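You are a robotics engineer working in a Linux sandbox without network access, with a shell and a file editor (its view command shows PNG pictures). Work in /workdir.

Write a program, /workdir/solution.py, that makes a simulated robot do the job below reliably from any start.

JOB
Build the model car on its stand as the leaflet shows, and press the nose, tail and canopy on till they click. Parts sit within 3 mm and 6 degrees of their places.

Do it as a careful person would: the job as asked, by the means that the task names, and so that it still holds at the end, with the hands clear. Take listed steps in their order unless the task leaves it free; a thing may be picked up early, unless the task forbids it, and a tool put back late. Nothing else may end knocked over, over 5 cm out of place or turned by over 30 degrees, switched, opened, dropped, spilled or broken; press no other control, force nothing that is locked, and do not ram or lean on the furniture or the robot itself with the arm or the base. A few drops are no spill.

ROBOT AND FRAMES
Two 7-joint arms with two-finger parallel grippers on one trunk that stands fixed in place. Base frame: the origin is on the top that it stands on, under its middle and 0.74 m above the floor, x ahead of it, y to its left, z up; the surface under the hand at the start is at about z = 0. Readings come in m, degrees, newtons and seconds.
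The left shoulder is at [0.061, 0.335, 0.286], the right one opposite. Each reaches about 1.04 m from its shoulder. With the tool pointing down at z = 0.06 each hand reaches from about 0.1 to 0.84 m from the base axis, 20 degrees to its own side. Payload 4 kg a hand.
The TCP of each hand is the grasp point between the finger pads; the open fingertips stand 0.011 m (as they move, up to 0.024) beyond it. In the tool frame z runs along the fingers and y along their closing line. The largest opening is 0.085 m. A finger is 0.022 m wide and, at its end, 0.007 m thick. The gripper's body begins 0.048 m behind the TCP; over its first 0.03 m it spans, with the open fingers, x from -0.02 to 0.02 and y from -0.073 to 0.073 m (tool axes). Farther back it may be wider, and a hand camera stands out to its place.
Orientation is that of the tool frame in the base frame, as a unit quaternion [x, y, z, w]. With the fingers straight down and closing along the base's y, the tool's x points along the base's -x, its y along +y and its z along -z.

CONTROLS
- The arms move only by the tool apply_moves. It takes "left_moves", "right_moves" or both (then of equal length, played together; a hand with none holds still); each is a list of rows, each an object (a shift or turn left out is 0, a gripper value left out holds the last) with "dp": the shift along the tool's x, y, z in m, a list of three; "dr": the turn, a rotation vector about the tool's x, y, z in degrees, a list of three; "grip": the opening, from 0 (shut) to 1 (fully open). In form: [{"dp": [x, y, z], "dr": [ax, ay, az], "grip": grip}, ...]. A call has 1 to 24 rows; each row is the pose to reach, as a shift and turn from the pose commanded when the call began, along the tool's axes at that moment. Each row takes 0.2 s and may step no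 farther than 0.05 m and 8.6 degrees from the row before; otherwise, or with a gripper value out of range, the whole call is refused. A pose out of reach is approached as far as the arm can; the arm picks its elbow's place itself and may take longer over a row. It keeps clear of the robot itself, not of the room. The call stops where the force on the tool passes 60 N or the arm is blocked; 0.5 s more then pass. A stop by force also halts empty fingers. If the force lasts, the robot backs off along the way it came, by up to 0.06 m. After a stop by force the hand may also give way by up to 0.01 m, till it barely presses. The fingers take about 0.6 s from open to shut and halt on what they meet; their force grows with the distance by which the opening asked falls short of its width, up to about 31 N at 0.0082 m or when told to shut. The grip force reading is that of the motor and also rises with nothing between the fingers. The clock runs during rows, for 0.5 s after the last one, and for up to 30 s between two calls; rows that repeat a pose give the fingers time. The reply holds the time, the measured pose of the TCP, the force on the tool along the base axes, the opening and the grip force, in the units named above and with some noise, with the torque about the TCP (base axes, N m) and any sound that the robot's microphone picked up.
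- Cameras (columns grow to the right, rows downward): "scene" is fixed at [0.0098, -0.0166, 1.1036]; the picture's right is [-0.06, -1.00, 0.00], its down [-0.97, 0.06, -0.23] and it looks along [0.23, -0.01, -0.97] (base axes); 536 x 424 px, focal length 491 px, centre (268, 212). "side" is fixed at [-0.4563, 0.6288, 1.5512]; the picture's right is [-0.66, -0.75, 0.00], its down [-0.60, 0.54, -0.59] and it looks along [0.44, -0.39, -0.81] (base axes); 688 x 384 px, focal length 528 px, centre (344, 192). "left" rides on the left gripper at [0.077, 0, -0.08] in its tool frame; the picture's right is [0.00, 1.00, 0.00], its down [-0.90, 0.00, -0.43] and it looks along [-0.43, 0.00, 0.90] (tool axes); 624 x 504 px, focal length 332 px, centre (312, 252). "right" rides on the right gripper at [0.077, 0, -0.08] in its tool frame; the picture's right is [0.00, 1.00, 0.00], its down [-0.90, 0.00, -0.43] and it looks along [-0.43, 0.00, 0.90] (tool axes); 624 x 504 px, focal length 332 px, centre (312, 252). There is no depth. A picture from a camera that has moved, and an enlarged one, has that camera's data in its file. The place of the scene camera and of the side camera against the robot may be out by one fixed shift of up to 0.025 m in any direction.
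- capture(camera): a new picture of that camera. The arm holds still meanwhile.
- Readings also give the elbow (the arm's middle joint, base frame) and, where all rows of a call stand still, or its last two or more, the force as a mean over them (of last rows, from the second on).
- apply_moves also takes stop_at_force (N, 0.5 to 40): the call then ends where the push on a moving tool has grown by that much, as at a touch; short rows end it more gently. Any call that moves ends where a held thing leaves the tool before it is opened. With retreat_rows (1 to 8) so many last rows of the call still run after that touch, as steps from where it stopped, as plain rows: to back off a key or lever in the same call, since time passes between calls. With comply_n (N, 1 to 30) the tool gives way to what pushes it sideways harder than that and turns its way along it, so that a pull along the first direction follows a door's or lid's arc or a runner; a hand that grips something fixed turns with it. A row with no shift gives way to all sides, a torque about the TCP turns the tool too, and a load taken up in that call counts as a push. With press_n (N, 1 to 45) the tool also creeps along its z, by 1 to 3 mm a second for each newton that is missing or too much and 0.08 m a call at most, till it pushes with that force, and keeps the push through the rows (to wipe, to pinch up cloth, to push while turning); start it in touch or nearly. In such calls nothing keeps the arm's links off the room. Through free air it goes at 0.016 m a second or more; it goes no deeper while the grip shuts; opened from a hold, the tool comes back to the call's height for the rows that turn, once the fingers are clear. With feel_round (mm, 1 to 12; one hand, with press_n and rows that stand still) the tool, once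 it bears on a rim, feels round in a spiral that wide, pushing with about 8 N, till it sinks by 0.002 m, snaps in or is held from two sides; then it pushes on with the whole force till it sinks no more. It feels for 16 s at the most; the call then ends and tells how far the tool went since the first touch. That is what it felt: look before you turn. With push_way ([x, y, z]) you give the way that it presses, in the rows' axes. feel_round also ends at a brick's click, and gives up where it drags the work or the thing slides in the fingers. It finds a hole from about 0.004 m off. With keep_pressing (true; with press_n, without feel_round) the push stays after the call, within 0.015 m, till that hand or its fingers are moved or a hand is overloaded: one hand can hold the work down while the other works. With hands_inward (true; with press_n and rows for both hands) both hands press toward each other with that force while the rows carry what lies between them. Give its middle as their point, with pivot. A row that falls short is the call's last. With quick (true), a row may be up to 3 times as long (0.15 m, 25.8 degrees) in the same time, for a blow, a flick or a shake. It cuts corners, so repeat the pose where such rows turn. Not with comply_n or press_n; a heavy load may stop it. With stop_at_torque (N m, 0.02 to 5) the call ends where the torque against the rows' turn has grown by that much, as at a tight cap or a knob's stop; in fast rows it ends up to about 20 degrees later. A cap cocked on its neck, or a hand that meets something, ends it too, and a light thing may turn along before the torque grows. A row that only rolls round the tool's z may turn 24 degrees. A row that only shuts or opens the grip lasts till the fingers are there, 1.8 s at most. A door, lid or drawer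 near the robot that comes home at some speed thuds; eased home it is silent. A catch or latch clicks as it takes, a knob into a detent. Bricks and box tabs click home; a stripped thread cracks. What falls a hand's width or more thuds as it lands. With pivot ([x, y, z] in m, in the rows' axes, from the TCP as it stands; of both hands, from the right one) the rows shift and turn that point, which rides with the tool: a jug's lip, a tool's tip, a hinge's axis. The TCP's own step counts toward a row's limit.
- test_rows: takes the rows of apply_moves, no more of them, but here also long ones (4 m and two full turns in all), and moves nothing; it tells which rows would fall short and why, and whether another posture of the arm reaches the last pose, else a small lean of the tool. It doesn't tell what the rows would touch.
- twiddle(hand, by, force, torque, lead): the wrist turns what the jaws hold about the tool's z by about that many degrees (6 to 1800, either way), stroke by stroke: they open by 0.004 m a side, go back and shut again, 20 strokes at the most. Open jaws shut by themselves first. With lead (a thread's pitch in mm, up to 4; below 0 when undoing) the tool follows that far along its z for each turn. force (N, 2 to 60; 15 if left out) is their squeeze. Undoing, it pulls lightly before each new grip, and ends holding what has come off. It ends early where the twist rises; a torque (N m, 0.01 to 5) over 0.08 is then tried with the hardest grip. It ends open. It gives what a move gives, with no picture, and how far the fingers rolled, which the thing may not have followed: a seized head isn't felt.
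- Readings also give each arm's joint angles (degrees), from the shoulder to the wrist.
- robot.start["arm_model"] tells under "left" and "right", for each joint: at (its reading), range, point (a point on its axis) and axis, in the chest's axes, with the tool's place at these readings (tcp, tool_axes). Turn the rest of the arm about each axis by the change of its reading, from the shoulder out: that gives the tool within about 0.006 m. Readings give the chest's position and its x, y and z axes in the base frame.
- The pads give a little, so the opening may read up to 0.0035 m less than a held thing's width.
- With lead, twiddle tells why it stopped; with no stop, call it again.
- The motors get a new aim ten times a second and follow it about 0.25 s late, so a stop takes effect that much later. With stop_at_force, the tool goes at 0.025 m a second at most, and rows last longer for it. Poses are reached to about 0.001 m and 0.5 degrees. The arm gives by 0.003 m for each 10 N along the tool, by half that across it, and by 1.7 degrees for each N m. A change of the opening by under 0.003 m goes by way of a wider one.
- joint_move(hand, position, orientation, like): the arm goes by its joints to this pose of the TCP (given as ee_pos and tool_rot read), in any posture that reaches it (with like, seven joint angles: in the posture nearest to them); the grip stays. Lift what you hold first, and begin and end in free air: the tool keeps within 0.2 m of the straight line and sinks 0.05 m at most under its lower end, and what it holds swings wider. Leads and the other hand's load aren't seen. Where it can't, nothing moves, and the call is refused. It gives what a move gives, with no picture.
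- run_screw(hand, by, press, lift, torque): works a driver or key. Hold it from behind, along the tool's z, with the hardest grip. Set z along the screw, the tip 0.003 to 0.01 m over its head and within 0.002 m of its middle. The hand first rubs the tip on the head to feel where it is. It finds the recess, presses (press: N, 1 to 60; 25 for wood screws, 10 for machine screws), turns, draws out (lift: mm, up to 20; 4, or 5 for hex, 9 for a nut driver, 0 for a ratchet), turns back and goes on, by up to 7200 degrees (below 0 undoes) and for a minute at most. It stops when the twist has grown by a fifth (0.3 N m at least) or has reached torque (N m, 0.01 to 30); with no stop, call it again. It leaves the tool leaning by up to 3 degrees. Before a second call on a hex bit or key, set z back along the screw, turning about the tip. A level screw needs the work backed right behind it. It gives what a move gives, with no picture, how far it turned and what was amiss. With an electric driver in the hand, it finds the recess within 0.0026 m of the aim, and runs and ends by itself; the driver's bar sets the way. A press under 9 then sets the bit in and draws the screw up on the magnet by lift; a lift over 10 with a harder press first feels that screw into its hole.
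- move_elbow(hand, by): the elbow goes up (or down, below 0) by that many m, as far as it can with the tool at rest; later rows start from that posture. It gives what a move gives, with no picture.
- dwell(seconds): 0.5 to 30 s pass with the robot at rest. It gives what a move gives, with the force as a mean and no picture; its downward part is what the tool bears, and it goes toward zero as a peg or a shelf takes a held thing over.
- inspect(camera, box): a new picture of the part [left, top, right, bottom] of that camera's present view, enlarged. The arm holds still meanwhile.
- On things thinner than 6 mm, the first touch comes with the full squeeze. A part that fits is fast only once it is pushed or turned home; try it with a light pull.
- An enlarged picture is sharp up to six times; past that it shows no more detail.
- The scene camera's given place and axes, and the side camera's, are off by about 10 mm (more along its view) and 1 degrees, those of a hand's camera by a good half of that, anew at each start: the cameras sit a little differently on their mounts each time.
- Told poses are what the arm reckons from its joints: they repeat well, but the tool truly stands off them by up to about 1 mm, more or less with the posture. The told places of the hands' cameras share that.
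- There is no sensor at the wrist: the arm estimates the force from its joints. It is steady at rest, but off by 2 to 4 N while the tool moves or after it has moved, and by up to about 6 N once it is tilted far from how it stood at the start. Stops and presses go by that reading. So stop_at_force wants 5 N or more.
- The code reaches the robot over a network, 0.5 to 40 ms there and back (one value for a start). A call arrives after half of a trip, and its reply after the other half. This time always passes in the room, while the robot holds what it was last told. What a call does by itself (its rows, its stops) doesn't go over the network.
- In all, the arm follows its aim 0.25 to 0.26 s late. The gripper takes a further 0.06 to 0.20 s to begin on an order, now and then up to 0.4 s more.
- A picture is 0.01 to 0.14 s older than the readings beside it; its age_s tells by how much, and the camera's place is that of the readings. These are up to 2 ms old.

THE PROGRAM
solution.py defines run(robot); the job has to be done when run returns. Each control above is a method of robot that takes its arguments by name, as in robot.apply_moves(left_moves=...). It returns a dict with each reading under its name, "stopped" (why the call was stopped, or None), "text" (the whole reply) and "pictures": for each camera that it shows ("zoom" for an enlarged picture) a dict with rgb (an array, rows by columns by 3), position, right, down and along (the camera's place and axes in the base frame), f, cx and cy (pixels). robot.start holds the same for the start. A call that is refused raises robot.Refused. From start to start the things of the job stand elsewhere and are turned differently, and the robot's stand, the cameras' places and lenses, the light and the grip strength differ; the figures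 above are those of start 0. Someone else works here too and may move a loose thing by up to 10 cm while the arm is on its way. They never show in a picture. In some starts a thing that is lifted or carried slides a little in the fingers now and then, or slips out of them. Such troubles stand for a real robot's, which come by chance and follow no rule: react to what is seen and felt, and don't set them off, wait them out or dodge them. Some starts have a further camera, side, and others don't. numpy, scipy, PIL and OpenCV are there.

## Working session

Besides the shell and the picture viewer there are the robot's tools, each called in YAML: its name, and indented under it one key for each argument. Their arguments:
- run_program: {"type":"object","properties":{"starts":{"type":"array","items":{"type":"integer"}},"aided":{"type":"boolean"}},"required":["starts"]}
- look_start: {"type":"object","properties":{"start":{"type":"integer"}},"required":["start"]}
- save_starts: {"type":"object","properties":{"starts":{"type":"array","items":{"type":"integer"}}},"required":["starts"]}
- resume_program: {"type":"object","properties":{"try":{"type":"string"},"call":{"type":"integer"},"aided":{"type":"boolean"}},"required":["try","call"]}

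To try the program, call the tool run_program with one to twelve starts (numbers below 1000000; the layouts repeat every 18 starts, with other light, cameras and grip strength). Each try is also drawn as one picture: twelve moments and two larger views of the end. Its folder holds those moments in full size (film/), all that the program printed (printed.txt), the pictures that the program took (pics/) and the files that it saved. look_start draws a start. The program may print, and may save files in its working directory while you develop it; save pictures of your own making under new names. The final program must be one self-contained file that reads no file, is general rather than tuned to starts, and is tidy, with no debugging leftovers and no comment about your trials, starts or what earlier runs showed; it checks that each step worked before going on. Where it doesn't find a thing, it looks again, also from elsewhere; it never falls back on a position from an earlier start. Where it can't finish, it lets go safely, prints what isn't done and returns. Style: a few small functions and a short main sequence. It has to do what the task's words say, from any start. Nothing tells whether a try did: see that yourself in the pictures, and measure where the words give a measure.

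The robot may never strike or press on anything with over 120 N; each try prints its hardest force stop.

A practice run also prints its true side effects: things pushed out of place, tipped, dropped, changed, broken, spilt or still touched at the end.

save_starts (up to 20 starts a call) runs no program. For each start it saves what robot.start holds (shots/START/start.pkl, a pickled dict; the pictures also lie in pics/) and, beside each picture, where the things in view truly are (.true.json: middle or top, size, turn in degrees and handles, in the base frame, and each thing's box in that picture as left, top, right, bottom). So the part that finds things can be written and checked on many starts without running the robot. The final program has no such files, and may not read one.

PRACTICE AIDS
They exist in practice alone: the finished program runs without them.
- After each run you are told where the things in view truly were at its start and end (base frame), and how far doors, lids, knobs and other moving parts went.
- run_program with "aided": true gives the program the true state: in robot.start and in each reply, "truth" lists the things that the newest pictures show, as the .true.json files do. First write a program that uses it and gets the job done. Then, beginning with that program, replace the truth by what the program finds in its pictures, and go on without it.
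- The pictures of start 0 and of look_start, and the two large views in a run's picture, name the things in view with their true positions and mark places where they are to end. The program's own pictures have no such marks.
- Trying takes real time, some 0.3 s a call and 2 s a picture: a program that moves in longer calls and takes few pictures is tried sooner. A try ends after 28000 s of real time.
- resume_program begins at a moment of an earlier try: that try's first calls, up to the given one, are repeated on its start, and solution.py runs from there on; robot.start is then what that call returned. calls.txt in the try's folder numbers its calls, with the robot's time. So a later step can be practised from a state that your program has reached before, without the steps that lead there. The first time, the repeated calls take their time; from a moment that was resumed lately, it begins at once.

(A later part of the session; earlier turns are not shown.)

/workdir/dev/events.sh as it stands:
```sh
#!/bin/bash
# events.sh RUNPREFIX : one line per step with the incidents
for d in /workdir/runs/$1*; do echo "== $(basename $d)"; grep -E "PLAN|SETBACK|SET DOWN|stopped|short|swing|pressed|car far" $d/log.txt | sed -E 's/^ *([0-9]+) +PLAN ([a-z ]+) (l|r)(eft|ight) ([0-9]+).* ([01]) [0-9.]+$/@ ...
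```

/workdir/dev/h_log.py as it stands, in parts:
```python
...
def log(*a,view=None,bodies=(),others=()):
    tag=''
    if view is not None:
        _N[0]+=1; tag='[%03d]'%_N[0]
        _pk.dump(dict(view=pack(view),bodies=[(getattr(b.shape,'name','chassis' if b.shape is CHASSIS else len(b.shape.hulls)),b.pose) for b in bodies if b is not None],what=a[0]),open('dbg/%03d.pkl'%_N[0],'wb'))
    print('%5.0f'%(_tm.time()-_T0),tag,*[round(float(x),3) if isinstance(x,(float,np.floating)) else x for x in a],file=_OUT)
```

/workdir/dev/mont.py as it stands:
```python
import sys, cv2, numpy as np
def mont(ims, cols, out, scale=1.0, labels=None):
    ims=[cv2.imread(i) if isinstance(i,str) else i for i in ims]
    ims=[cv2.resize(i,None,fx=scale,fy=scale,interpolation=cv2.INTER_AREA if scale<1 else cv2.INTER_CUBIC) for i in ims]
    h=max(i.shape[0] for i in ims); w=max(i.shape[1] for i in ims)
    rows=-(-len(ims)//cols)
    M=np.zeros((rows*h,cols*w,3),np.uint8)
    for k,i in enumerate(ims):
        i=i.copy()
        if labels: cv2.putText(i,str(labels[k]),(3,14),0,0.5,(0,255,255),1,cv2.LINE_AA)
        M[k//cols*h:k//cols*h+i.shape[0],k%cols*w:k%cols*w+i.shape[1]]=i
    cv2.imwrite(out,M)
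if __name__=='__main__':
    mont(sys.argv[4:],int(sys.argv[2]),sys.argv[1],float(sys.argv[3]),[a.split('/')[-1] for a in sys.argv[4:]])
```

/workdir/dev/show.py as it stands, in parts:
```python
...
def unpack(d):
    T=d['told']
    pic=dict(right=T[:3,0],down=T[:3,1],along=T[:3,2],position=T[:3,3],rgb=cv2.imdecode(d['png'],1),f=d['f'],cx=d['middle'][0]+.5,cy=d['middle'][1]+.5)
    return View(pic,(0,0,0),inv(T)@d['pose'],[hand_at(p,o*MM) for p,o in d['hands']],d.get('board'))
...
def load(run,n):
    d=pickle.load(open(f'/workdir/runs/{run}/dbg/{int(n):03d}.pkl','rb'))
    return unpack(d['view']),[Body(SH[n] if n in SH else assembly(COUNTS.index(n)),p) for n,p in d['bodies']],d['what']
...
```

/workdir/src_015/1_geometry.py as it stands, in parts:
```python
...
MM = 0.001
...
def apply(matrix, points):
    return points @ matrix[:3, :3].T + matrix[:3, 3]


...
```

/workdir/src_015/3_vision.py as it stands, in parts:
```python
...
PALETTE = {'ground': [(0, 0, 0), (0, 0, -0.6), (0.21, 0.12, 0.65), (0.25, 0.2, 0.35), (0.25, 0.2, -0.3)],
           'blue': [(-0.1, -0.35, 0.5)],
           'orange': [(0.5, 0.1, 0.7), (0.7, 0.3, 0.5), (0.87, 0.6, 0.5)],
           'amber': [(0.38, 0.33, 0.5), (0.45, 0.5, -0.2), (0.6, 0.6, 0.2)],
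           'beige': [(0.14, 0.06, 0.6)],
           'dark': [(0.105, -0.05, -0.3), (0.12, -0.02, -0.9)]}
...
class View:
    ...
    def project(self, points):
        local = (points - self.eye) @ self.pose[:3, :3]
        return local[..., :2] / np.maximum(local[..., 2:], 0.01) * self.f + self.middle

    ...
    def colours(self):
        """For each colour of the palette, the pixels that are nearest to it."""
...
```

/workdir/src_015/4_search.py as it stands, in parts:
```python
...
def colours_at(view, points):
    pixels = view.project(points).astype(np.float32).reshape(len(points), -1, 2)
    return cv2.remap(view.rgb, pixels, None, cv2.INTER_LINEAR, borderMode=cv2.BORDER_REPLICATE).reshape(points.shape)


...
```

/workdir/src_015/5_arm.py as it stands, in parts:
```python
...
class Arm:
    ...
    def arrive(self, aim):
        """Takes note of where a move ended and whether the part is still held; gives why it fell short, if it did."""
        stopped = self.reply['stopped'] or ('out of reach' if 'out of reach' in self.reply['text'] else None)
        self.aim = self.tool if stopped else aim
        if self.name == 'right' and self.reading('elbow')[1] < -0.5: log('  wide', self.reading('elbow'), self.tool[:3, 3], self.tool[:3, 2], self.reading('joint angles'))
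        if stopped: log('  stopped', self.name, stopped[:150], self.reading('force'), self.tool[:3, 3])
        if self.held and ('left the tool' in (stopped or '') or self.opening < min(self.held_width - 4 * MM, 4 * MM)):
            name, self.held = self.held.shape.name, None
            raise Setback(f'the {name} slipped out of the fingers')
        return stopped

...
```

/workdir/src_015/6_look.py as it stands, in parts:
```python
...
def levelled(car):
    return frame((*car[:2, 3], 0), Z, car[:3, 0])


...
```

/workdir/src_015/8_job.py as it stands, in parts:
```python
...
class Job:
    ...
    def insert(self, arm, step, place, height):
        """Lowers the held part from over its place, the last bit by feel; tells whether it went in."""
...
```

```bash
cd /workdir; dev/events.sh 015 | sed -E 's/SETBACK //g; s/the held thing left the t\|//g; s/ out of the fingers//g' | cut -c1-2200
```

```text
== 015_start1
@227 wheel set l1|@258 wheel set l2|@288 battery block l2|@327 cabin floor l2|@357 seat l0|@388 seat l0|@441 dashboard l0|touch|touch|touch|touch|the dashboard does not go into its place|down|touch|@562 dashboard r0|@614 side panel l1|@665 side panel r1|@720 nose l3|p-1.4|@798 tail l2|touch|p-0.1|@887 canopy r13|p-0.3|@953 rear wing r1|p-0.6|
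== 015_start11
@211 wheel set l1|@241 wheel set l1|@271 battery block l2|@304 cabin floor l2|the cabin floor slipped|@326 cabin floor l1|@362 seat l2|@397 seat l3|down|@423 seat l0|the seat lies otherwise|@431 seat l0|@466 dashboard l3|@510 side panel r1|@556 side panel r1|@611 nose l6|p-1.4|@686 tail r0|p-0.3|@761 canopy l8|the canopy is not to be seen in the fingers|down|swing|the left arm refused: it found no way there; nothing moved|down|swing|the left arm refused: it found no way there; nothing moved|down|swing|the left arm refused: it found no way there; nothing moved|down|swing|the left arm refused: it found no way there; nothing moved|down|stopped left out of reach [-0.2 -0.1 -1.9] [ 0.184 -0.326 0.412]|short left [0. 0. 0.] [ 100.8 20.8 36.1 81.8 144.3 -39.8 -138.4] [-0.2|swing|the left arm refused: it found no way there; nothing moved|down|stopped left out of reach [ 0.1 0.1 -1.3] [ 0.184 -0.326 0.412]|short left [0. 0. 0.] [ 100.8 20.9 36.1 81.8 144.3 -39.8 -138.5] [ 0.1|swing|the left arm refused: it found no way there; nothing moved|down|stopped left out of reach [ 0.1 0.2 -1. ] [ 0.184 -0.326 0.412]|short left [0. 0. 0.] [ 100.8 20.9 36.1 81.8 144.3 -39.8 -138.5] [ 0.1|swing|the left arm refused: it found no way there; nothing moved|down|stopped left out of reach [ 0.1 0.1 -1. ] [ 0.184 -0.326 0.412]|short left [0. 0. 0.] [ 100.8 20.9 36.1 81.8 144.3 -39.8 -138.5] [ 0.1|swing|the left arm refused: it found no way there; nothing moved|down|stopped left out of reach [ 0.2 -0.1 -1.1] [ 0.184 -0.326 0.412]|short left [0. 0. 0.] [ 100.8 20.9 36.1 81.8 144.3 -39.8 -138.5] [ 0.2|swing|the left arm refused: it found no way there; nothing moved|down|stopped left out of reach [ 0.2 0. -1.1] [ 0.184 -0.326 0.412]|short left [0. 0. 0.] [ 100.8 20.9 36.1 81.8 144.3 -39.8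 -138.5] [ 0.2|swing|the left arm refused: it found no way there; nothing moved|down|stopped left out of reach [ 0.1 0.2 -1.3] [ 0.184 -0.326 0.412]|short left [0. 0. 0.] [ 100.8 20.9 36.1 81.8 144.3 -39.8 -138.5] [ 0.1|swing|the left arm refused: it found no way there; nothing moved|down|stopped left out of reach [ 0.1 0.3 -1.2] [ 0.184 -0.326 0.412]|short left [0. 0. 0.] [ 100.8 20.9 36.1 81.8 144.3 -39.8 -1
== 015_start15
swing|@242 wheel set l1|@281 wheel set l3|@320 battery block r2|@352 cabin floor l2|@386 seat r0|the seat slipped|@409 seat l2|@446 seat r0|@486 dashboard l2|@538 side panel l1|the side panel slipped|@587 side panel l1|@649 side panel l2 h1|down|@734 side panel r1|the side panel lies otherwise|@759 side panel r3 h1|@835 nose l3|p-1.8|@899 tail r0|p-0.6|@965 canopy l1|p-0.8|@1023 rear wing r2|
== 015_start2
the arm was blocked (uppe|short right [0. 0. 0.] [ 83.9 -21.6 43.3 109.9 23.5 78.7 -43.9] [-2.8 |stopped in row 10 (right hand): the arm was blocked (upper arm|the arm was blocked (uppe|short right [0. 0. 0.] [ 85.1 -21.6 45. 109. 23. 78.6 -44.1] [-0.1 -0.|stopped in row 9 (right hand): the arm was blocked (upper arm |the arm was blocked (uppe|short right [0. 0. 0.] [ 87.9 -21.6 46.5 108.5 23.5 78.9 -44.8] [-2.1 |stopped in row 9 (right hand): the arm was blocked (upper arm |the arm was blocked (uppe|short right [0. 0. 0.] [ 88.8 -20.7 46.2 108.5 23.6 78.4 -46.4] [-0.9 |stopped in row 9 (right hand): the arm was blocked (upper arm |the arm was blocked (uppe|short right [0. 0. 0.] [ 89.4 -21.7 46.9 108.6 24.2 78.8 -46. ] [-0.1 |stopped in row 9 (right hand): the arm was blocked (upper arm |the arm was blocked (uppe|short right [0. 0. 0.] [ 93.3 -21.9 48.7 108.2 25. 79.5 -48.6] [-0.1 1|stopped in row 9 (right hand): the arm was blocked (upper arm |the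 arm was blocked (uppe|short right [0. 0. 0.] [ 97.2 -22.2 51.1 107.5 25.6 80. -49.5] [-2.1 -|stopped in row 9 (right hand): the arm was blocked (upper arm |the arm was blocked (uppe|short right [0. 0. 0.] [101.3 -22.6 52.5 107. 26.8 80.6 -52.4] [-2.1 1|stopped in row 9 (right hand): the arm was blocked (upper arm |the arm was blocked (uppe|short right [0. 0. 0.] [105. -23.1 53.5 107.1 28.2 80.7 -55.4] [-3.1 0|stopped in row 8 (right hand): the arm was blocked (upper arm |the arm was blocked (uppe|short right [0. 0. 0.] [107.5 -23.6 54.3 106.6 28.9 81.7 -57.2] [-2.8 |stopped in row 8 (right hand): the arm was blocked (upper arm |swing|@1120 wheel set l1|@1153 wheel set l1|@1184 battery block l2|@1214 cabin floor l9|down|@1238 cabin floor l2|@1271 seat l5|@1303 seat l4 h1|swing|@1371 dashboard r5|the dashboard was not caught|@1394 dashboard l3|@1434 side panel l1|@1477 side panel r1|p-0.7|@1535 nose l3|p-1.7|@1594 tail r0|p-0.8|@1648 canopy l1|p-0.5|@1698 rear wing r1|p-0.9|
== 015_start4
@193 wheel set r1|@224 wheel set l1|@257 battery block l2|the battery block was not caught|@276 battery block l3|@310 cabin floor r2|@352 seat r0|@388 seat r0|the seat slipped|@411 seat l0|the seat slipped|short left [0. 0. 0.] [ 32. 34.4 -8.1 104.9 3.6 58.5 82.3] [ 1.1 -2.1 |@429 seat r6|down|@465 seat r0|@501 dashboard r0|@555 side panel r1|the side panel slipped|@604 side panel l4|@663 side panel l2 h1|down|touch|@730 side panel l1|the side panel is no longer there|@757 side panel r2 h1|the hands would meet|down|touch|@812 side panel r2 h1|the side panel slipped|@843 side panel r3 h1|the hands would meet|down|touch|@893 side panel r2 h1|down|touch|the side panel slipped|swing|@962 side panel r2 h1|the side panel lies otherwise|@975 side panel r2 h1|down|the side panel slipped|@1042 side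 panel l1|@1083 nose r6|p-1.3|@1140 tail r0|p-0.9|@1188 canopy r8|p-0.7|@1231 rear wing r1|
== 015_start5
@200 wheel set l1|@233 wheel set l1|@272 battery block l2|the battery block slipped|@294 battery block l2|the battery block was not caught|@313 battery block r2|@347 cabin floor r2|@378 seat r2|@417 seat l3|down|touch|@444 seat l0|touch|@496 dashboard r0|@550 side panel r1|p-0.8|@609 side panel r1|@652 nose r6|p-1.4|@717 tail r0|p-0.5|@780 canopy l6|p-2.8|@846 rear wing r1|p-0.4|
== 015_start8
@184 wheel set l1|@217 wheel set l3|the wheel set slipped|@239 wheel set r2|@280 battery block l2|the battery block slipped|@319 battery block r4|the battery block was not caught|@374 battery block r2|[074] car far 0.516 [8.356 0.973 0.004] [-0. 0. 0.254]|@421 cabin floor r2|the cabin floor slipped|@471 cabin floor l2|the cabin floor slipped|@647 cabin floor r1|@692 seat r0|@727 seat r0|no dashboard is to be seen|swing|no dashboard is to be seen|no dashboard is to be seen|no dashboard is to be seen|no dashboard is to be seen|no dashboard is to be seen|no dashboard is to be seen|no dashboard is to be seen|no dashboard is to be seen|no dashboard is to be seen|no dashboard is to be seen|no dashboard is to be seen|no dashboard is to be seen|no dashboard is to be seen|
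```

```bash
cd /workdir && cat > dev/g.sh <<'E'
#!/bin/bash
# g.sh RUN FROM TO : log lines in that span of seconds
awk -v a=$2 -v b=$3 '$1>=a && $1<=b' /workdir/runs/$1/log.txt | grep -vE "${X:- elbow }" | sed -E 's/ +/ /g; s/(\.[0-9]{2})[0-9]+/\1/g; s/\[ /[/g; s/ \]/]/g' | cut -c1-${W:-130}
E
chmod +x dev/g.sh; grep -E "found (dash|rear)" runs/015_start8/log.txt | sed -E 's/ +/ /g' | awk '/ 0\.3[5-8]/' | head -8; grep -m2 -B3 "blocked" runs/015_start2/log.txt | cut -c1-330
```

```text
 2669 [461] found dashboard 0.357 [ 0.296 -0.183 0.046] [ 0.404 -0.868 -0.288]
 3069 [536] found dashboard 0.281 [ 0.272 -0.173 0.031] [0.88 0.37 0.296]
  142 [011] found side panel 0.813 [0.167 0.001 0.018] [0. 0. 1.]
  146 [012] found rear wing 0.698 [ 0.332 -0.211  0.021] [ 0. -0.  1.]
  146    elbow right [ 0.063 -0.265  0.702] [ 0.094 -0.288  0.703]
  147    stopped right stopped in row 10 (right hand): the arm was blocked (upper arm on something outside); the commanded pose is now the measured one [-2.8  0.7  1.3] [ 0.335 -0.265  0.356]
  147    short right [0. 0. 0.] [ 83.9 -21.6  43.3 109.9  23.5  78.7 -43.9] [-2.8  0.7  1.3]
  147  SETBACK stopped in row 10 (right hand): the arm was blocked (upper arm on something outside); the commanded pose is now the measured one
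```

```bash
cd /workdir && dev/g.sh 015_start8 95 185 | cut -c1-90; grep -E "survey" runs/015_start8/log.txt | awk '$1>760' | head -14 | sed -E 's/ +/ /g'; X=zzz dev/g.sh 015_start2 0 147 | grep -v found| cut -c1-100
```

```text
 97 [014] found cabin floor 0.11 [0.08 0.01 0.00] [-0. -0. 1.]
 99 [015] survey [0.27 -0.44 0.] None
 124 [016] found canopy 0.65 [0.28 -0.44 0.02] [0.11 -0.20 0.97]
 128 [017] found cabin floor 0.20 [0.11 -0.31 0.00] [-0. 0. 1.]
 134 [018] find car 0.62
 136 [019] chassis 0.73
 140 [020] chassis 0.73
 142 [021] chassis 0.67
 145 [022] chassis 0.72
 148 [023] chassis 0.70
 148 calibrated left [-6.84 -3.71 -4.63] [-0.40 0.18 -0.30] [0.00 0.00 0.36] 0.11
 151 [024] survey [0.27 0.08 0.] None
 153 [025] found battery block 0.71 [0.38 0.20 0.01] [-0. -0. 1.]
 165 [026] found canopy 0.18 [0.12 0.04 0.03] [0. 1. 0.02]
 168 [027] found seat 0.22 [0.39 0.07 0.02] [-0. 0. 1.]
 169 [028] found seat 0.25 [0.10 0.00 0.00] [-0.37 0.77 -0.50]
 171 [029] found wheel set 0.71 [0.09 0.2 0.01] [-0. 0. 1.]
 174 [030] found cabin floor 0.07 [0.47 0.08 0.00] [0. -0. 1.]
 176 [031] found cabin floor 0.24 [0.27 0.23 0.02] [-0. 0. 1.]
 179 [032] found cabin floor 0.71 [0.26 0.23 0.02] [0. 0. 1.]
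 182 [033] survey [0.27 0.35 0.] None
 184 [034] found wheel set 0.82 [0.40 0.34 0.02] [0. -0. 1.]
 184 PLAN wheel set left 1.96 0.01 [0. 0. -1.] 0 107.0
 773 [137] survey [0.315 0.206 0. ] None
 794 [139] survey [ 0.315 -0.294 0. ] None
 799 [140] survey [0.315 0.006 0. ] None
 816 [142] survey [ 0.315 -0.094 0. ] None
 835 [144] survey [0.315 0.406 0. ] None
 838 [145] survey [ 0.315 -0.494 0. ] None
 843 [146] survey [0.235 0.206 0. ] None
 848 [147] survey [ 0.235 -0.294 0. ] None
 853 [148] survey [0.235 0.006 0. ] None
 858 [149] survey [ 0.235 -0.094 0. ] None
 873 [151] survey [0.235 0.406 0. ] None
 876 [152] survey [ 0.235 -0.494 0. ] None
 880 [153] survey [0.315 0.206 0. ] dashboard
 884 [154] survey [ 0.315 -0.294 0. ] dashboard
 1 elbow left [0.20 0.42 0.66] [0.18 0.44 0.67]
 4 elbow right [0.23 -0.14 0.62] [0.24 -0.14 0.62]
 16 [001] find car 0.65
 18 elbow right [0.07 -0.10 0.64] [0.15 -0.16 0.65]
 22 [002] chassis 0.75
 22 elbow right [0.07 -0.10 0.64] [0.17 -0.17 0.66]
 27 [003] chassis 0.75
 27 elbow right [0.08 -0.02 0.57] [0.18 -0.08 0.60]
 31 [004] chassis 0.72
 31 elbow right [0.05 -0.04 0.59] [0.17 -0.12 0.63]
 36 [005] chassis 0.72
 36 elbow right [0.14 -0.09 0.62] [0.20 -0.13 0.63]
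 40 [006] chassis 0.59
 40 calibrated right [6.62 -4.05 0.93] [0.13 0.12 -0.50] [0.00 -0.00 0.51] 0.15
 40 elbow right [0.15 -0.11 0.63] [0.17 -0.12 0.63]
 43 [007] survey [0.32 -0.02 0.] None
 146 elbow right [0.06 -0.26 0.70] [0.09 -0.28 0.70]
 147 stopped right stopped in row 10 (right hand): the arm was blocked (upper arm on something outsi
 147 short right [0. 0. 0.] [83.9 -21.6 43.3 109.9 23.5 78.7 -43.9] [-2.8 0.7 1.3]
 147 SETBACK stopped in row 10 (right hand): the arm was blocked (upper arm on something outside); t
 147 elbow right [0.05 -0.48 0.67] [-0.02 -0.36 0.69]
```

View /workdir/runs/015_start2/film.png

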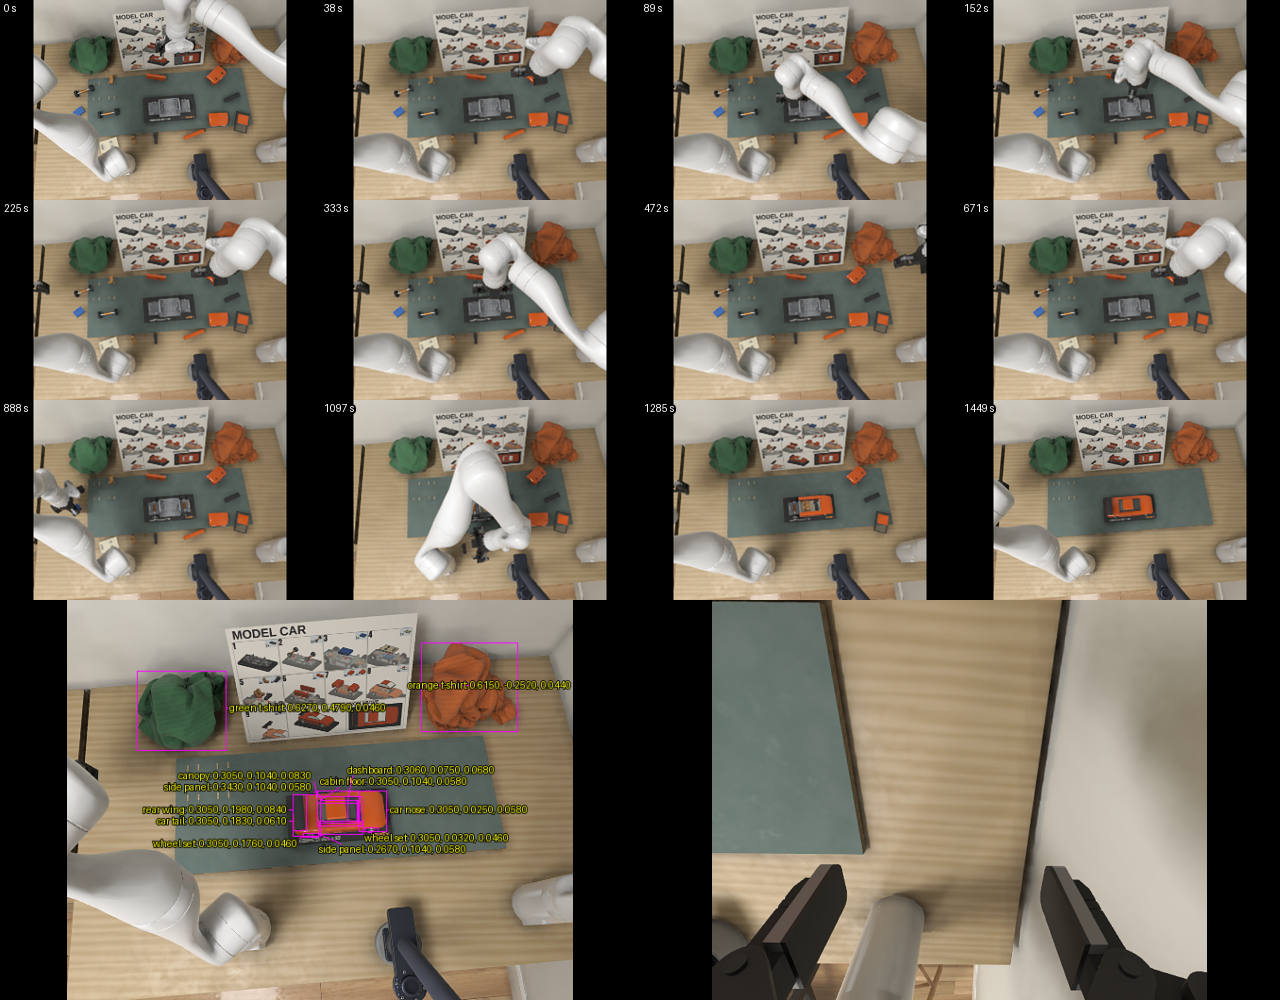

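```bash
cd /workdir && grep "elbow right" runs/015_start2/log.txt | sed -E 's/ +/ /g; s/\[ /[/g' | awk '$5<-0.40' | head -24; head -5 runs/015_start2/calls.txt | cut -c1-200; X=zzz W=150 dev/g.sh 015_start11 761 800 | head -24; OMP_NUM_THREADS=1 python3 dev/show.py 015_start8 3 0.9 33 144 151 015_start11:$(grep -A3 "PLAN canopy" runs/015_start11/log.txt | grep -oE "\[[0-9]{3}\] before" | cut -c2-4)  015_start11:$(grep -A9 "PLAN canopy" runs/015_start11/log.txt | grep -oE "\[[0-9]{3}\] held" | head -1| cut -c2-4)
```

```text
 147 elbow right [0.051 -0.481 0.679] [-0.021 -0.362 0.698]
 217 elbow right [0.054 -0.481 0.679] [-0.018 -0.36 0.698]
 293 elbow right [0.062 -0.481 0.679] [-0.013 -0.36 0.699]
 376 elbow right [0.064 -0.474 0.681] [-0.01 -0.362 0.7 ]
 477 elbow right [0.066 -0.481 0.679] [-0.012 -0.361 0.699]
 586 elbow right [0.076 -0.482 0.678] [-0.007 -0.361 0.7 ]
 696 elbow right [0.087 -0.482 0.677] [-0.001 -0.36 0.701]
 800 elbow right [0.098 -0.483 0.676] [0.003 -0.36 0.702]
 888 elbow right [0.109 -0.483 0.675] [0.006 -0.362 0.702]
 967 elbow right [0.117 -0.484 0.674] [0.008 -0.361 0.702]
 1064 elbow right [0.006 -0.479 0.676] [-0.047 -0.353 0.692]
 1318 elbow right [0.064 -0.471 0.682] [0.084 -0.344 0.706]
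1 5.8 s apply_moves
2 6.9 s apply_moves
3 12.3 s apply_moves
4 13.4 s apply_moves
5 13.4 s inspect
 761 PLAN canopy left 8.59 0.05 [0.68 -0.27 -0.67] 0 547.4
 761 elbow right [0.15 -0.13 0.64] [0.17 -0.14 0.64]
 766 elbow left [0.15 0.33 0.69] [0.11 0.37 0.7]
 774 [133] before pick 0.74 [-1.63 0.90 0.39] [-0.20 0.16 -0.26]
 780 gripped 0.06 0.05 24.8 [0.1 0.6 3.] [-0.24 -0.02 0.61]
 784 [134] held 0.36 [2.27 -0.06 1.86] [7.30 -0.70 1.37]
 784 [135] held 0.37 [-0.37 2.96 6.31] [-3.83 -39.09 -2.38]
 784 SETBACK the canopy is not to be seen in the fingers
 787 SET DOWN [0.39 0.21 0.02] [0. 0. 1.]
 787 elbow left [0.24 0.09 0.57] [0.13 0.06 0.60]
 789 swing [76.03 39.98 0. 105.75 31.37 -13.20 -15.80] [59.3 37.5 -25.5 102.9 119. 7.6 -96.3]
 789 SETBACK the left arm refused: it found no way there; nothing moved
 792 SET DOWN [0.39 -0.20 0.02] [0. 0. 1.]
 792 elbow left [0.10 0.12 0.65] [0.11 0.13 0.65]
 794 swing [75.98 29.60 0. 100.77 -59.33 8.04 73.97] [89.4 25.9 18.9 97. 127.4 -19.2 -117.4]
 794 SETBACK the left arm refused: it found no way there; nothing moved
 795 SET DOWN [0.30 -0.20 0.02] [0. 0. 1.]
 795 elbow left [0.06 0.14 0.66] [0.10 0.15 0.66]
 797 swing [76.00 25.51 0. 96.66 -29.31 14.05 43.45] [95.7 23.4 28. 92. 135.4 -27.3 -127.3]
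 797 SETBACK the left arm refused: it found no way there; nothing moved
 798 SET DOWN [0.39 0.24 0.02] [0. 0. 1.]
 798 elbow left [0.04 0.16 0.67] [0.10 0.17 0.67]
 800 swing [75.97 22.32 0. 91.47 -18.85 21.76 32.49] [99.6 21.6 33.8 86. 141.5 -35. -134.9]
 800 SETBACK the left arm refused: it found no way there; nothing moved
```

View /workdir/v/a.png

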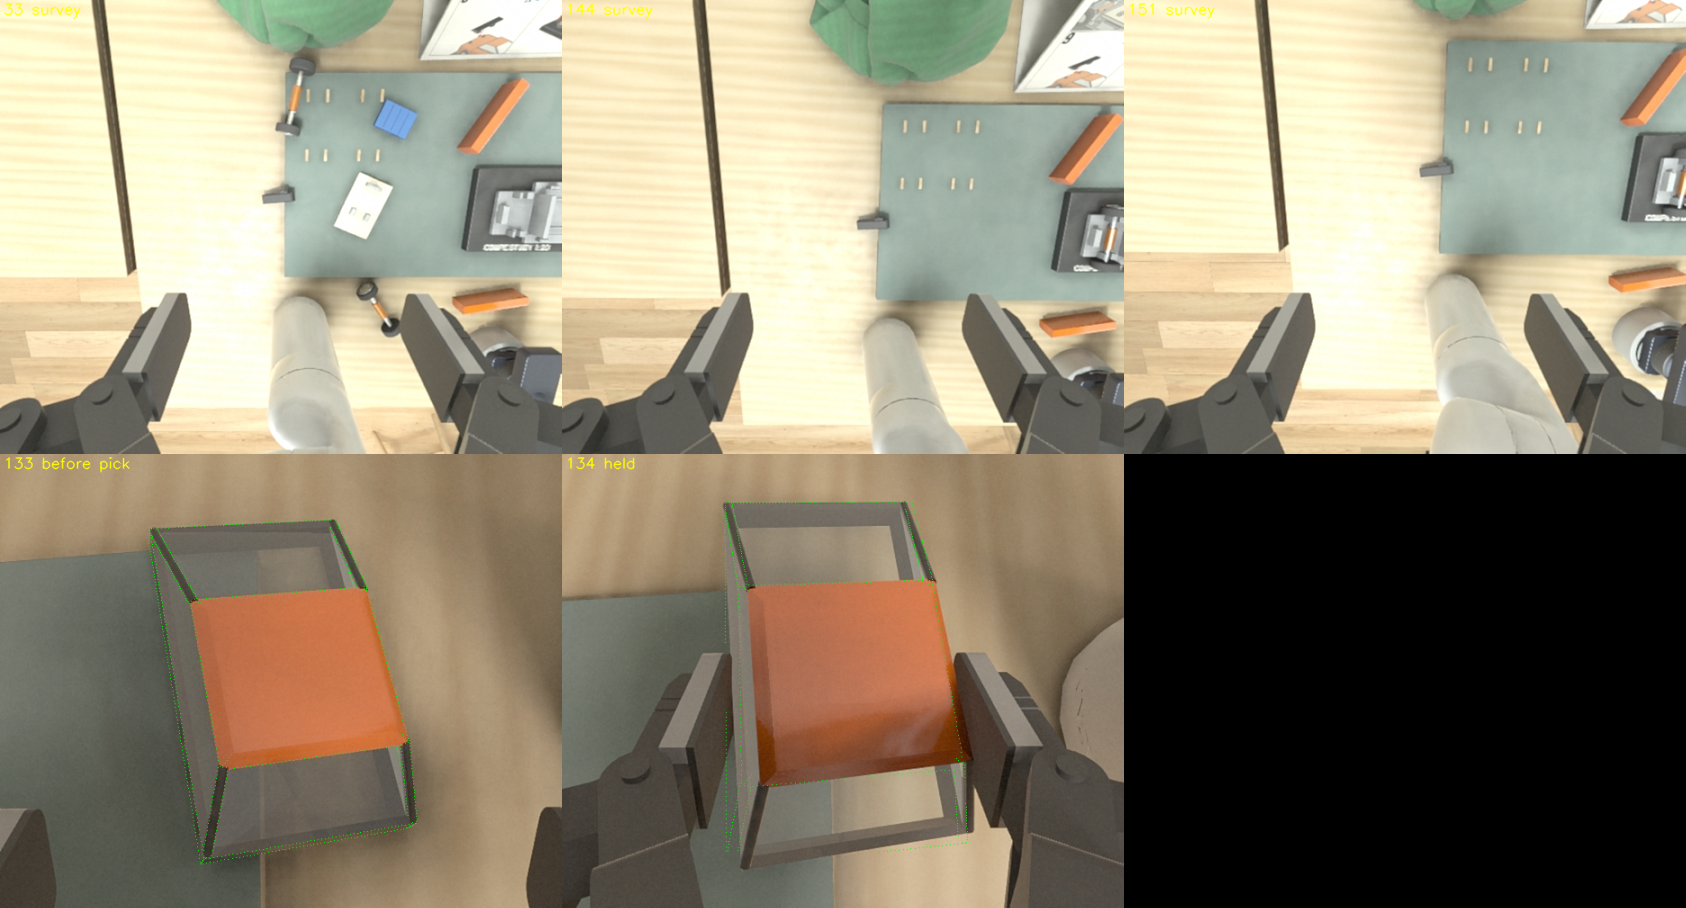

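```bash
cd /workdir && cat > /tmp/t3.py <<'E'
import sys; sys.path.insert(0,'/workdir/dev')
from show import *
ims=[]
for n in (33,144):
    v,_,_=load('015_start8',n); p=np.rint(v.project(np.array([0.276,0.366,0.022]))).astype(int); print(v.board_colour,p)
    smooth = cv2.GaussianBlur(np.float32(v.rgb), (0, 0), 1.2)
    L=np.log((smooth + 8) / np.float32(v.board_colour + 8)); F=np.dstack([L[...,0]-L[...,1],L[...,1]-L[...,2],L.max(2)])
    print(F[p[1],p[0]-12:p[0]+13:6], smooth[p[1],p[0]])
    lab=np.zeros_like(v.rgb)
    for c,col in zip(PALETTE,[(90,90,90),(255,0,0),(0,100,255),(0,255,255),(255,255,255),(255,0,255)]): lab[v.colours[c]]=col
    s=np.s_[p[1]-40:p[1]+40,p[0]-40:p[0]+40]
    ims+=[cv2.resize(x[s],None,fx=4,fy=4,interpolation=0) for x in (v.rgb[...,::-1],lab)]
mont(ims,4,'/workdir/v/a.png',1,['']*4)
E
OMP_NUM_THREADS=1 python3 /tmp/t3.py
```

```text
[127.5 133.  121. ] [308 218]
[[ 0.031 -0.048 -0.147]
 [ 0.022 -0.063 -0.088]
 [ 0.017 -0.067 -0.065]
 [ 0.008 -0.063 -0.046]
 [ 0.011 -0.065 -0.037]] [112.882 115.638 112.905]
[127.5 133.  121. ] [345 248]
[[ 0.014 -0.06  -0.162]
 [ 0.015 -0.057 -0.145]
 [ 0.012 -0.061 -0.141]
 [ 0.009 -0.061 -0.137]
 [ 0.013 -0.065 -0.116]] [104.065 107.205 104.056]
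```

View /workdir/v/a.png

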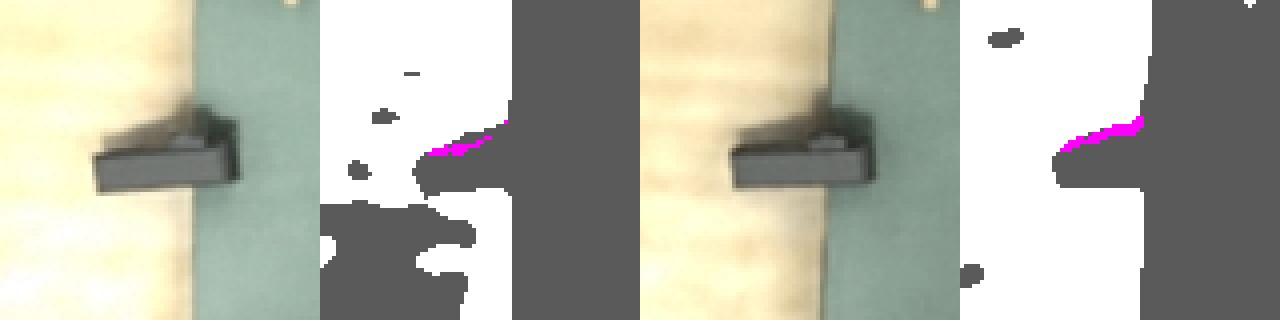

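```bash
cd /workdir && cat > /tmp/t4.py <<'E'
import sys; sys.path.insert(0,'/workdir/dev')
from show import *
def chroma(c): L=np.log(c+8.); return '%3.0f,%3.0f,%3.0f'%(100*(L[0]-L[1]),100*(L[1]-L[2]),c[1])
for R in sys.argv[1:]:
  car=None;k=0
  for f in sorted(glob.glob(f'runs/{R}/dbg/*.pkl'))[:45]:
    d=pickle.load(open(f,'rb'))
    if d['what']=='chassis': car=levelled(d['bodies'][0][1])
    if d['what']=='survey' or (R=='015_start8' and d['what'] in('found','before pick') and int(f[-7:-4]) in (25,26,32,34,35,43)):
        v=unpack(d['view']); out=[]
        for x in (-350,-250,-160,160,250,350):
            P=apply(car,np.array([(x+a,y,12) for a in range(-20,21,5) for y in range(-100,180,5)])*MM); px=v.project(P); ok=((px>0)&(px<v.size)).all(1)
            out.append(chroma(np.median(colours_at(v,P[ok]),axis=0)) if ok.sum()>30 else ' '*11)
        print(R[-7:],f[-7:-4],d['what'][:6].ljust(6),'ref',chroma(v.board_colour),'|',' | '.join(out))
E
OMP_NUM_THREADS=1 python3 /tmp/t4.py 015_start8 015_start1 015_start2 015_start4 014_start9;  OMP_NUM_THREADS=1 python3 dev/show.py 015_start8 4 0.6 7 18r 24 15
```

```text
_start8 007 survey ref   1, 11,112 |             | -10,  9,106 |  -4, 11,122 |  -1, 10,114 |   3, 10,110 | -10, 10,113
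_start8 015 survey ref   1, 11,112 |             |             |             |   2, 13,123 |  -8, 10,116 |  -9, 10,118
_start8 024 survey ref  -4,  9,133 | -14,  9,165 | -18,  8,149 | -13,  9,156 |  -9,  9,148 |  15, 56,157 |            
_start8 025 found  ref  -4,  9,133 | -15,  9,165 | -19,  8,151 | -13,  9,144 |             |             |            
_start8 026 found  ref  -4,  9,133 |             |             | -15,  9,165 |             |             |            
_start8 032 found  ref  -4,  9,133 | -14,  9,158 | -14,  9,138 |             |             |             |            
_start8 033 survey ref  -4,  9,133 | -14,  8,167 | -14,  5,147 | -14,  9,157 |             |             |            
_start8 034 found  ref  -4,  9,133 | -14, 10,143 |             |             |             |             |            
_start8 035 before ref  -4,  9,133 | -14,  8,144 |             |             |             |             |            
_start8 043 before ref  -4,  9,133 |             |             |             |             |             |            
_start8 045 survey ref  -4,  9,133 | -14,  9,158 | -17,  9,136 | -13,  8,143 |  -8, 10,134 |  18, 52,143 | -14,  9,160
_start1 007 survey ref  -3, 11,101 |             |  -6, 12, 90 |  -7, 11,100 |  -5, 10, 98 |  -7, 11,100 |  -6, 11, 89
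_start1 015 survey ref  -3, 11,101 |             |             |             |  -7, 10, 96 |  -6, 10, 97 |  -6, 11, 91
_start1 024 survey ref   3, 13, 81 |  -4, 14, 87 |  -5, 14, 79 |  -5, 13, 82 |   8, 16, 74 |  -4, 13, 83 |            
_start1 027 survey ref   3, 13, 81 |  -4, 13, 85 |  -4, 13, 74 |  -4, 13, 77 |             |             |            
_start1 032 survey ref   3, 13, 81 |  -3, 13, 85 |  -4, 12, 78 |  -6, 14, 79 |   1, 13, 76 |             |            
_start2 007 survey ref -10,  6, 95 |             | -11,  6,104 | -11,  7, 99 | -12,  6,117 |  -3, 20,104 |  -8,  8,102
_start2 019 survey ref -10,  6,104 |             | -12,  6,110 | -11,  7,103 | -11,  6,121 |  -3, 20,109 |  -7,  8,102
_start2 031 survey ref -12,  7,102 |             | -11,  5,108 | -11,  7,102 | -12,  6,120 |  -4, 22,108 |  -7,  7,102
_start2 044 survey ref -12,  7,102 |             | -11,  5,107 | -11,  6,100 | -12,  6,119 |  -4, 21,107 |  -7,  8,100
_start4 007 survey ref  -3, 15,109 |             |  -3, 16,123 |  -4, 15,121 |  -3, 16,117 |  10, 17, 97 |  -2, 15,113
_start4 013 survey ref  -3, 15,109 |             |             |             |  -4, 15,110 |   3, 18,100 |  -2, 15,104
_start4 023 survey ref  -1, 12,106 |  -3, 14,124 |  -4, 14,126 |  -1, 14,121 |  -4, 13,127 |   3, 21,113 |            
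_start4 030 survey ref  -1, 12,106 |  -3, 13,116 |  -3, 14,128 |   2, 15,119 |             |             |            
_start9 007 survey ref  -8, 10,112 |             | -10, 11, 87 |  -9, 10, 95 |  -6, 10, 97 |  -9, 10, 98 |  -7, 10, 89
_start9 014 survey ref  -8, 10,112 |             |             |             |  -5,  9, 93 |  -8, 10, 95 |  -9, 10, 87
_start9 024 survey ref -11,  8,104 | -12,  8,105 | -12,  9, 96 | -12,  9, 98 |  -7,  8, 97 | -10,  8,104 |            
_start9 028 survey ref -11,  8,104 | -11, 10,124 | -12,  9,120 | -12,  9,113 |             |             |            
```

View /workdir/v/a.png

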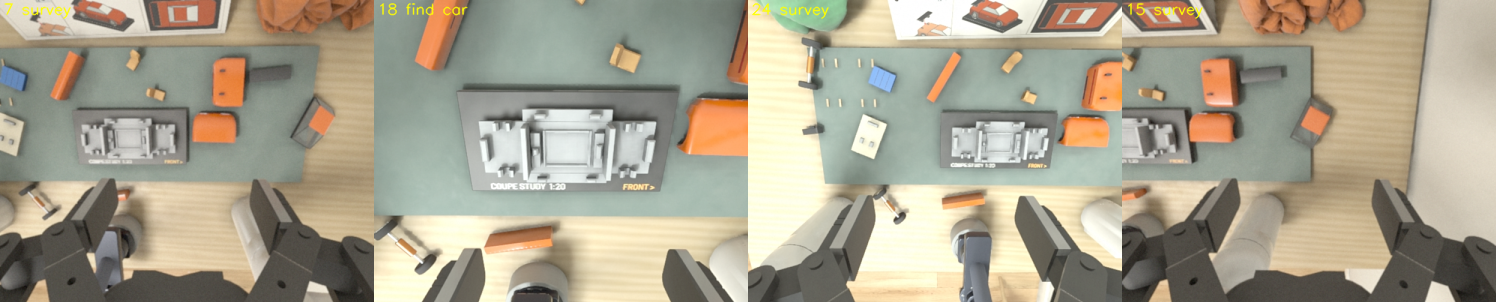

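```bash
cd /workdir && X=" elbow | car 0| held 0.[6-9]" W=125 dev/g.sh 015_start8 278 660 | grep -vE "found .* 0\.[0-3][0-9]? \[" | sed -E 's/stopped in row [0-9]+ \((left|right) hand\)://; s/; the commanded.*//'
```

```text
 280 PLAN battery block left 2.12 0.03 [0.00 0. -1.] 0 169.5
 286 [056] before pick 0.82 [0.02 0.15 0.] [0. -0. -0.11]
 290 gripped 0.03 0.03 40.9 [-0.4 0.7 0.8] [-0.09 0.03 0.21]
 303 stopped left  the held thing left the tool
 303 SETBACK the battery block slipped out of the fingers
 308 [060] survey [0.25 -0.04 0.] None
 311 [061] found side panel 0.52 [0.38 0.07 0.03] [-0. 0. 1.]
 313 [062] survey [0.25 -0.04 0.] battery block
 319 [063] found battery block 0.56 [0.25 -0.04 0.04] [-0.03 0.10 0.99]
 319 PLAN battery block right 4.93 0.03 [0.00 0. -1.] 0 205.2
 328 [064] before pick 0.71 [0.17 1.17 -1.07] [-5.46 -3.13 -0.37]
 333 gripped 0.0 0.03 31.0 [-3.1 -0.2 8.3] [-0.42 1.34 3.08]
 337 SETBACK the battery block was not caught
 341 [065] survey [0.25 -0.04 0.] None
 349 [066] found side panel 0.68 [0.38 0.07 0.03] [-0.00 0.01 1.]
 362 [068] survey [0.25 -0.04 0.] battery block
 373 [069] found battery block 0.55 [0.26 -0.04 0.04] [-0.02 0.16 0.98]
 374 PLAN battery block right 2.12 0.03 [0.00 0. -1.] 0 280.6
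 382 [070] before pick 0.63 [-0.01 -0.86 -1.52] [-8.01 0.58 0.21]
 386 gripped 0.03 0.03 40.8 [-0.1 -0.1 1.] [0.24 0.19 0.05]
 398 [074] car far 0.51 [8.35 0.97 0.00] [-0. 0. 0.25]
 413 lowered 0.0 [0.35 -0.14 -0.01] [0.4 1. -0.3]
 419 [080] mounted battery block 0.77 [0.19 -0.24 0.12] [-0.00 0.07 -0.21] 0.65 [0.30 -0.38 1.81]
 421 PLAN cabin floor right 2.02 0.05 [0.00 0. -1.] 0 325.0
 429 [081] before pick 0.89 [0.00 0.84 0.] [-0. -0. 0.02]
 434 gripped 0.05 0.05 40.3 [-1.2 -0.8 3.2] [-0.04 -0.25 0.56]
 440 stopped right  the held thing left the tool
 440 SETBACK the cabin floor slipped out of the fingers
 449 [083] survey [0.28 0.15 0.] None
 452 [084] found cabin floor 0.43 [0.28 0.17 0.02] [-0. -0. 1.]
 458 [087] survey [0.28 0.15 0.] cabin floor
 471 [088] found cabin floor 0.68 [0.28 0.17 0.02] [-0. -0. 1.]
 471 PLAN cabin floor left 2.02 0.05 [0.00 0. -1.] 0 361.6
 478 [089] before pick 0.91 [0.33 0.66 -0.] [0. -0. 0.02]
 483 gripped 0.05 0.05 40.1 [-1.9 1.3 1.7] [-0.07 -0.06 -0.13]
 487 stopped left  the held thing left the tool
 487 SETBACK the cabin floor slipped out of the fingers
 491 [091] survey [0.29 0.09 0.] None
 504 [096] survey [0.29 0.09 0.] cabin floor
 578 [100] survey [0.31 0.20 0.] None
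 613 [105] survey [0.31 -0.29 0.] None
 627 [109] survey [0.31 0.00 0.] None
 646 [112] found cabin floor 0.73 [0.28 0.11 0.02] [0.14 -0.11 0.98]
 647 PLAN cabin floor right 1.19 0.05 [0.00 0. -1.] 0 453.6
 658 [113] before pick 0.76 [-0.04 0.31 0.22] [-0.24 0.01 0.03]
```

```bash
cd /workdir && dev/g.sh 015_start8 488 580 | cut -c1-100; OMP_NUM_THREADS=1 python3 dev/show.py 015_start8 4 0.7 63 64 84 91 92 93 97 112
```

```text
 491 [091] survey [0.29 0.09 0.] None
 493 [092] found cabin floor 0.37 [0.28 0.11 0.03] [0.15 -0.12 0.98]
 496 [093] found cabin floor 0.05 [0.47 0.10 0.00] [-0. -0. 1.]
 499 [094] found cabin floor 0.05 [0.45 0.19 0.02] [-0. 0. 1.]
 502 [095] found cabin floor 0.06 [0.44 0.32 0.02] [-0. 0. 1.]
 504 [096] survey [0.29 0.09 0.] cabin floor
 529 [097] found cabin floor 0.16 [0.28 0.11 0.02] [0.07 -0.12 0.99]
 554 [098] found cabin floor 0.10 [0.46 0.08 0.03] [-0.09 -0.97 0.22]
 572 [099] found cabin floor 0.17 [0.44 0.21 0.02] [-0.11 0.97 -0.19]
 578 [100] survey [0.31 0.20 0.] None
```

View /workdir/v/a.png

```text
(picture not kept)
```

```bash
cd /workdir && S='s/stopped in row [0-9]+ \((left|right) hand\)://; s/the force on the tool changed[^[]*//; s/; the commanded[^[]*//'; W=300 dev/g.sh 015_start1 441 610 | sed -E "$S" | cut -c1-100 | grep -vE "stopped"; for r in 2 4 5; do grep -B3 -A4 "not caught" runs/015_start$r/log.txt | grep -vE "elbow|survey|SETB" | sed -E 's/ +/ /g'; done
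```

```text
 441 PLAN dashboard left 0.78 0.04 [0.00 0. -1.] 0 329.0
 448 [087] before pick 0.41 [0.98 -0.00 0.] [-0. 0. -0.08]
 453 gripped 0.04 0.04 26.4 [-0.2 -1.5 0.9] [0.06 -0.02 -0.26]
 457 [088] held 0.77 [0.02 -0.01 -0.81] [1.46 -0.23 1.14]
 462 [089] held 0.76 [0.40 -0.17 -0.01] [-0.21 0.11 -0.09]
 465 [090] car 0.69 [-0.27 -0.32 0.04] [0. -0. -0.01]
 471 [091] held 0.78 [2.89 0.69 -3.18] [0.64 2.10 0.71]
 473 [092] car 0.73 [-0.26 0.00 0.01] [-0. -0. -0.00]
 477 lowered 0.0 [0.69 -0.63 11.42] [-0.3 -0.6 0.9]
 482 [093] held 0.72 [-1.91 -0.30 1.73] [-1.26 -2.83 -1.11]
 484 [094] car 0.72 [0.10 -0.14 0.00] [-0. -0. -0.02]
 491 [095] held 0.83 [2.40 0.53 -2.45] [1.24 3.53 1.38]
 493 [096] car 0.73 [0.09 0.15 0.02] [-0. -0. 0.02]
 498 lowered 3.0 [-0.47 0.45 12.49] [-0.1 -1.1 1.9]
 504 [097] held 0.76 [-3.35 -0.78 4.19] [-0.73 -2.85 -1.08]
 505 [098] car 0.71 [-0.14 0.08 0.03] [-0. -0. 0.00]
 513 [099] held 0.79 [2.48 0.16 -3.30] [0.6 1.92 0.51]
 515 [100] car 0.73 [0.40 -0.06 0.01] [-0. -0. -0.01]
 519 lowered 4.0 [-0.25 -0.70 11.57] [0.1 0.4 0.3]
 524 [101] held 0.74 [-2.62 -0.22 3.32] [-0.79 -1.85 -0.62]
 526 [102] car 0.68 [-0.23 -0.06 0.00] [-0. -0. -0.01]
 531 [103] held 0.81 [2.77 0.55 -2.97] [0.60 1.92 0.59]
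 533 [104] car 0.73 [0.12 -0.03 0.01] [-0. -0. 0.00]
 537 lowered 3.0 [0.15 -0.74 10.81] [-0.4 -0.6 0.9]
 539 SETBACK the dashboard does not go into its place
 542 SET DOWN [0.42 0.13 0.02] [0. 0. 1.]
 546 [105] held 0.74 [-1.87 -0.24 1.59] [-0.11 -2.38 -0.39]
 558 [106] survey [0.30 -0.07 0.] None
 562 [107] found dashboard 0.77 [0.42 0.13 0.02] [-0. 0. 1.]
 562 PLAN dashboard right 0.78 0.04 [0.00 0. -1.] 0 420.4
 569 [108] before pick 0.83 [0.48 -0.24 -0.] [-0. -0. 0.09]
 573 gripped 0.04 0.04 26.5 [2.1 -0.1 -1.2] [-0.11 -0.54 -0.02]
 577 [109] held 0.83 [-0.08 0.50 -0.10] [0.03 0.10 -0.01]
 581 [110] held 0.84 [-0.31 -0.26 0.21] [0.83 0.26 0.51]
 584 [111] car 0.69 [-0.18 -0.05 -0.01] [0. 0. 0.12]
 589 [112] held 0.85 [0.40 -0.25 -0.40] [-0.73 -0.32 -0.44]
 592 [113] car 0.63 [-0.17 0.11 -0.01] [-0. 0. 0.00]
 597 lowered 0.0 [0.82 0.18 0.60] [1.4 -0.6 1.7]
 605 [114] car 0.68 [0.35 -0.13 0.03] [-0. 0. -0.03]
 607 [115] mounted dashboard 0.82 [0.76 -0.28 0.06] [-0.00 -0.01 0.55] 0.46 [0.95 4.22 13.37]
 1376 [206] before pick 0.854 [ 0.939 -0.087 0. ] [-0. 0. -0.035]
 1380 gripped 0.0 0.014 26.9 [ 0.2 0.5 -0.2] [ 0.059 -0.483 0.27 ]
 1394 [208] found dashboard 0.755 [0.121 0.239 0.01 ] [ 0. -0. 1.]
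 260 [050] before pick 0.919 [0.251 0.431 0. ] [-0. 0. -0.003]
 265 gripped 0.0 0.036 17.6 [ 0.1 -1.9 6.5] [-0.456 -0.306 2.314]
 276 [052] found battery block 0.786 [ 0.098 -0.115 0.005] [-0. 0. 1.]
 276 PLAN battery block left 3.855 0.036 [ 0.26 0. -0.966] 0 201.7
 298 [051] before pick 0.826 [0.636 0.249 0. ] [ 0. -0. -0.021]
 303 gripped 0.0 0.036 28.8 [-0.4 2.8 6.4] [1.411 1.063 4.157]
 312 [053] found battery block 0.712 [0.464 0.127 0.017] [0. 0. 1.]
 313 PLAN battery block right 2.126 0.036 [ 0.001 0. -1. ] 0 74.0
```

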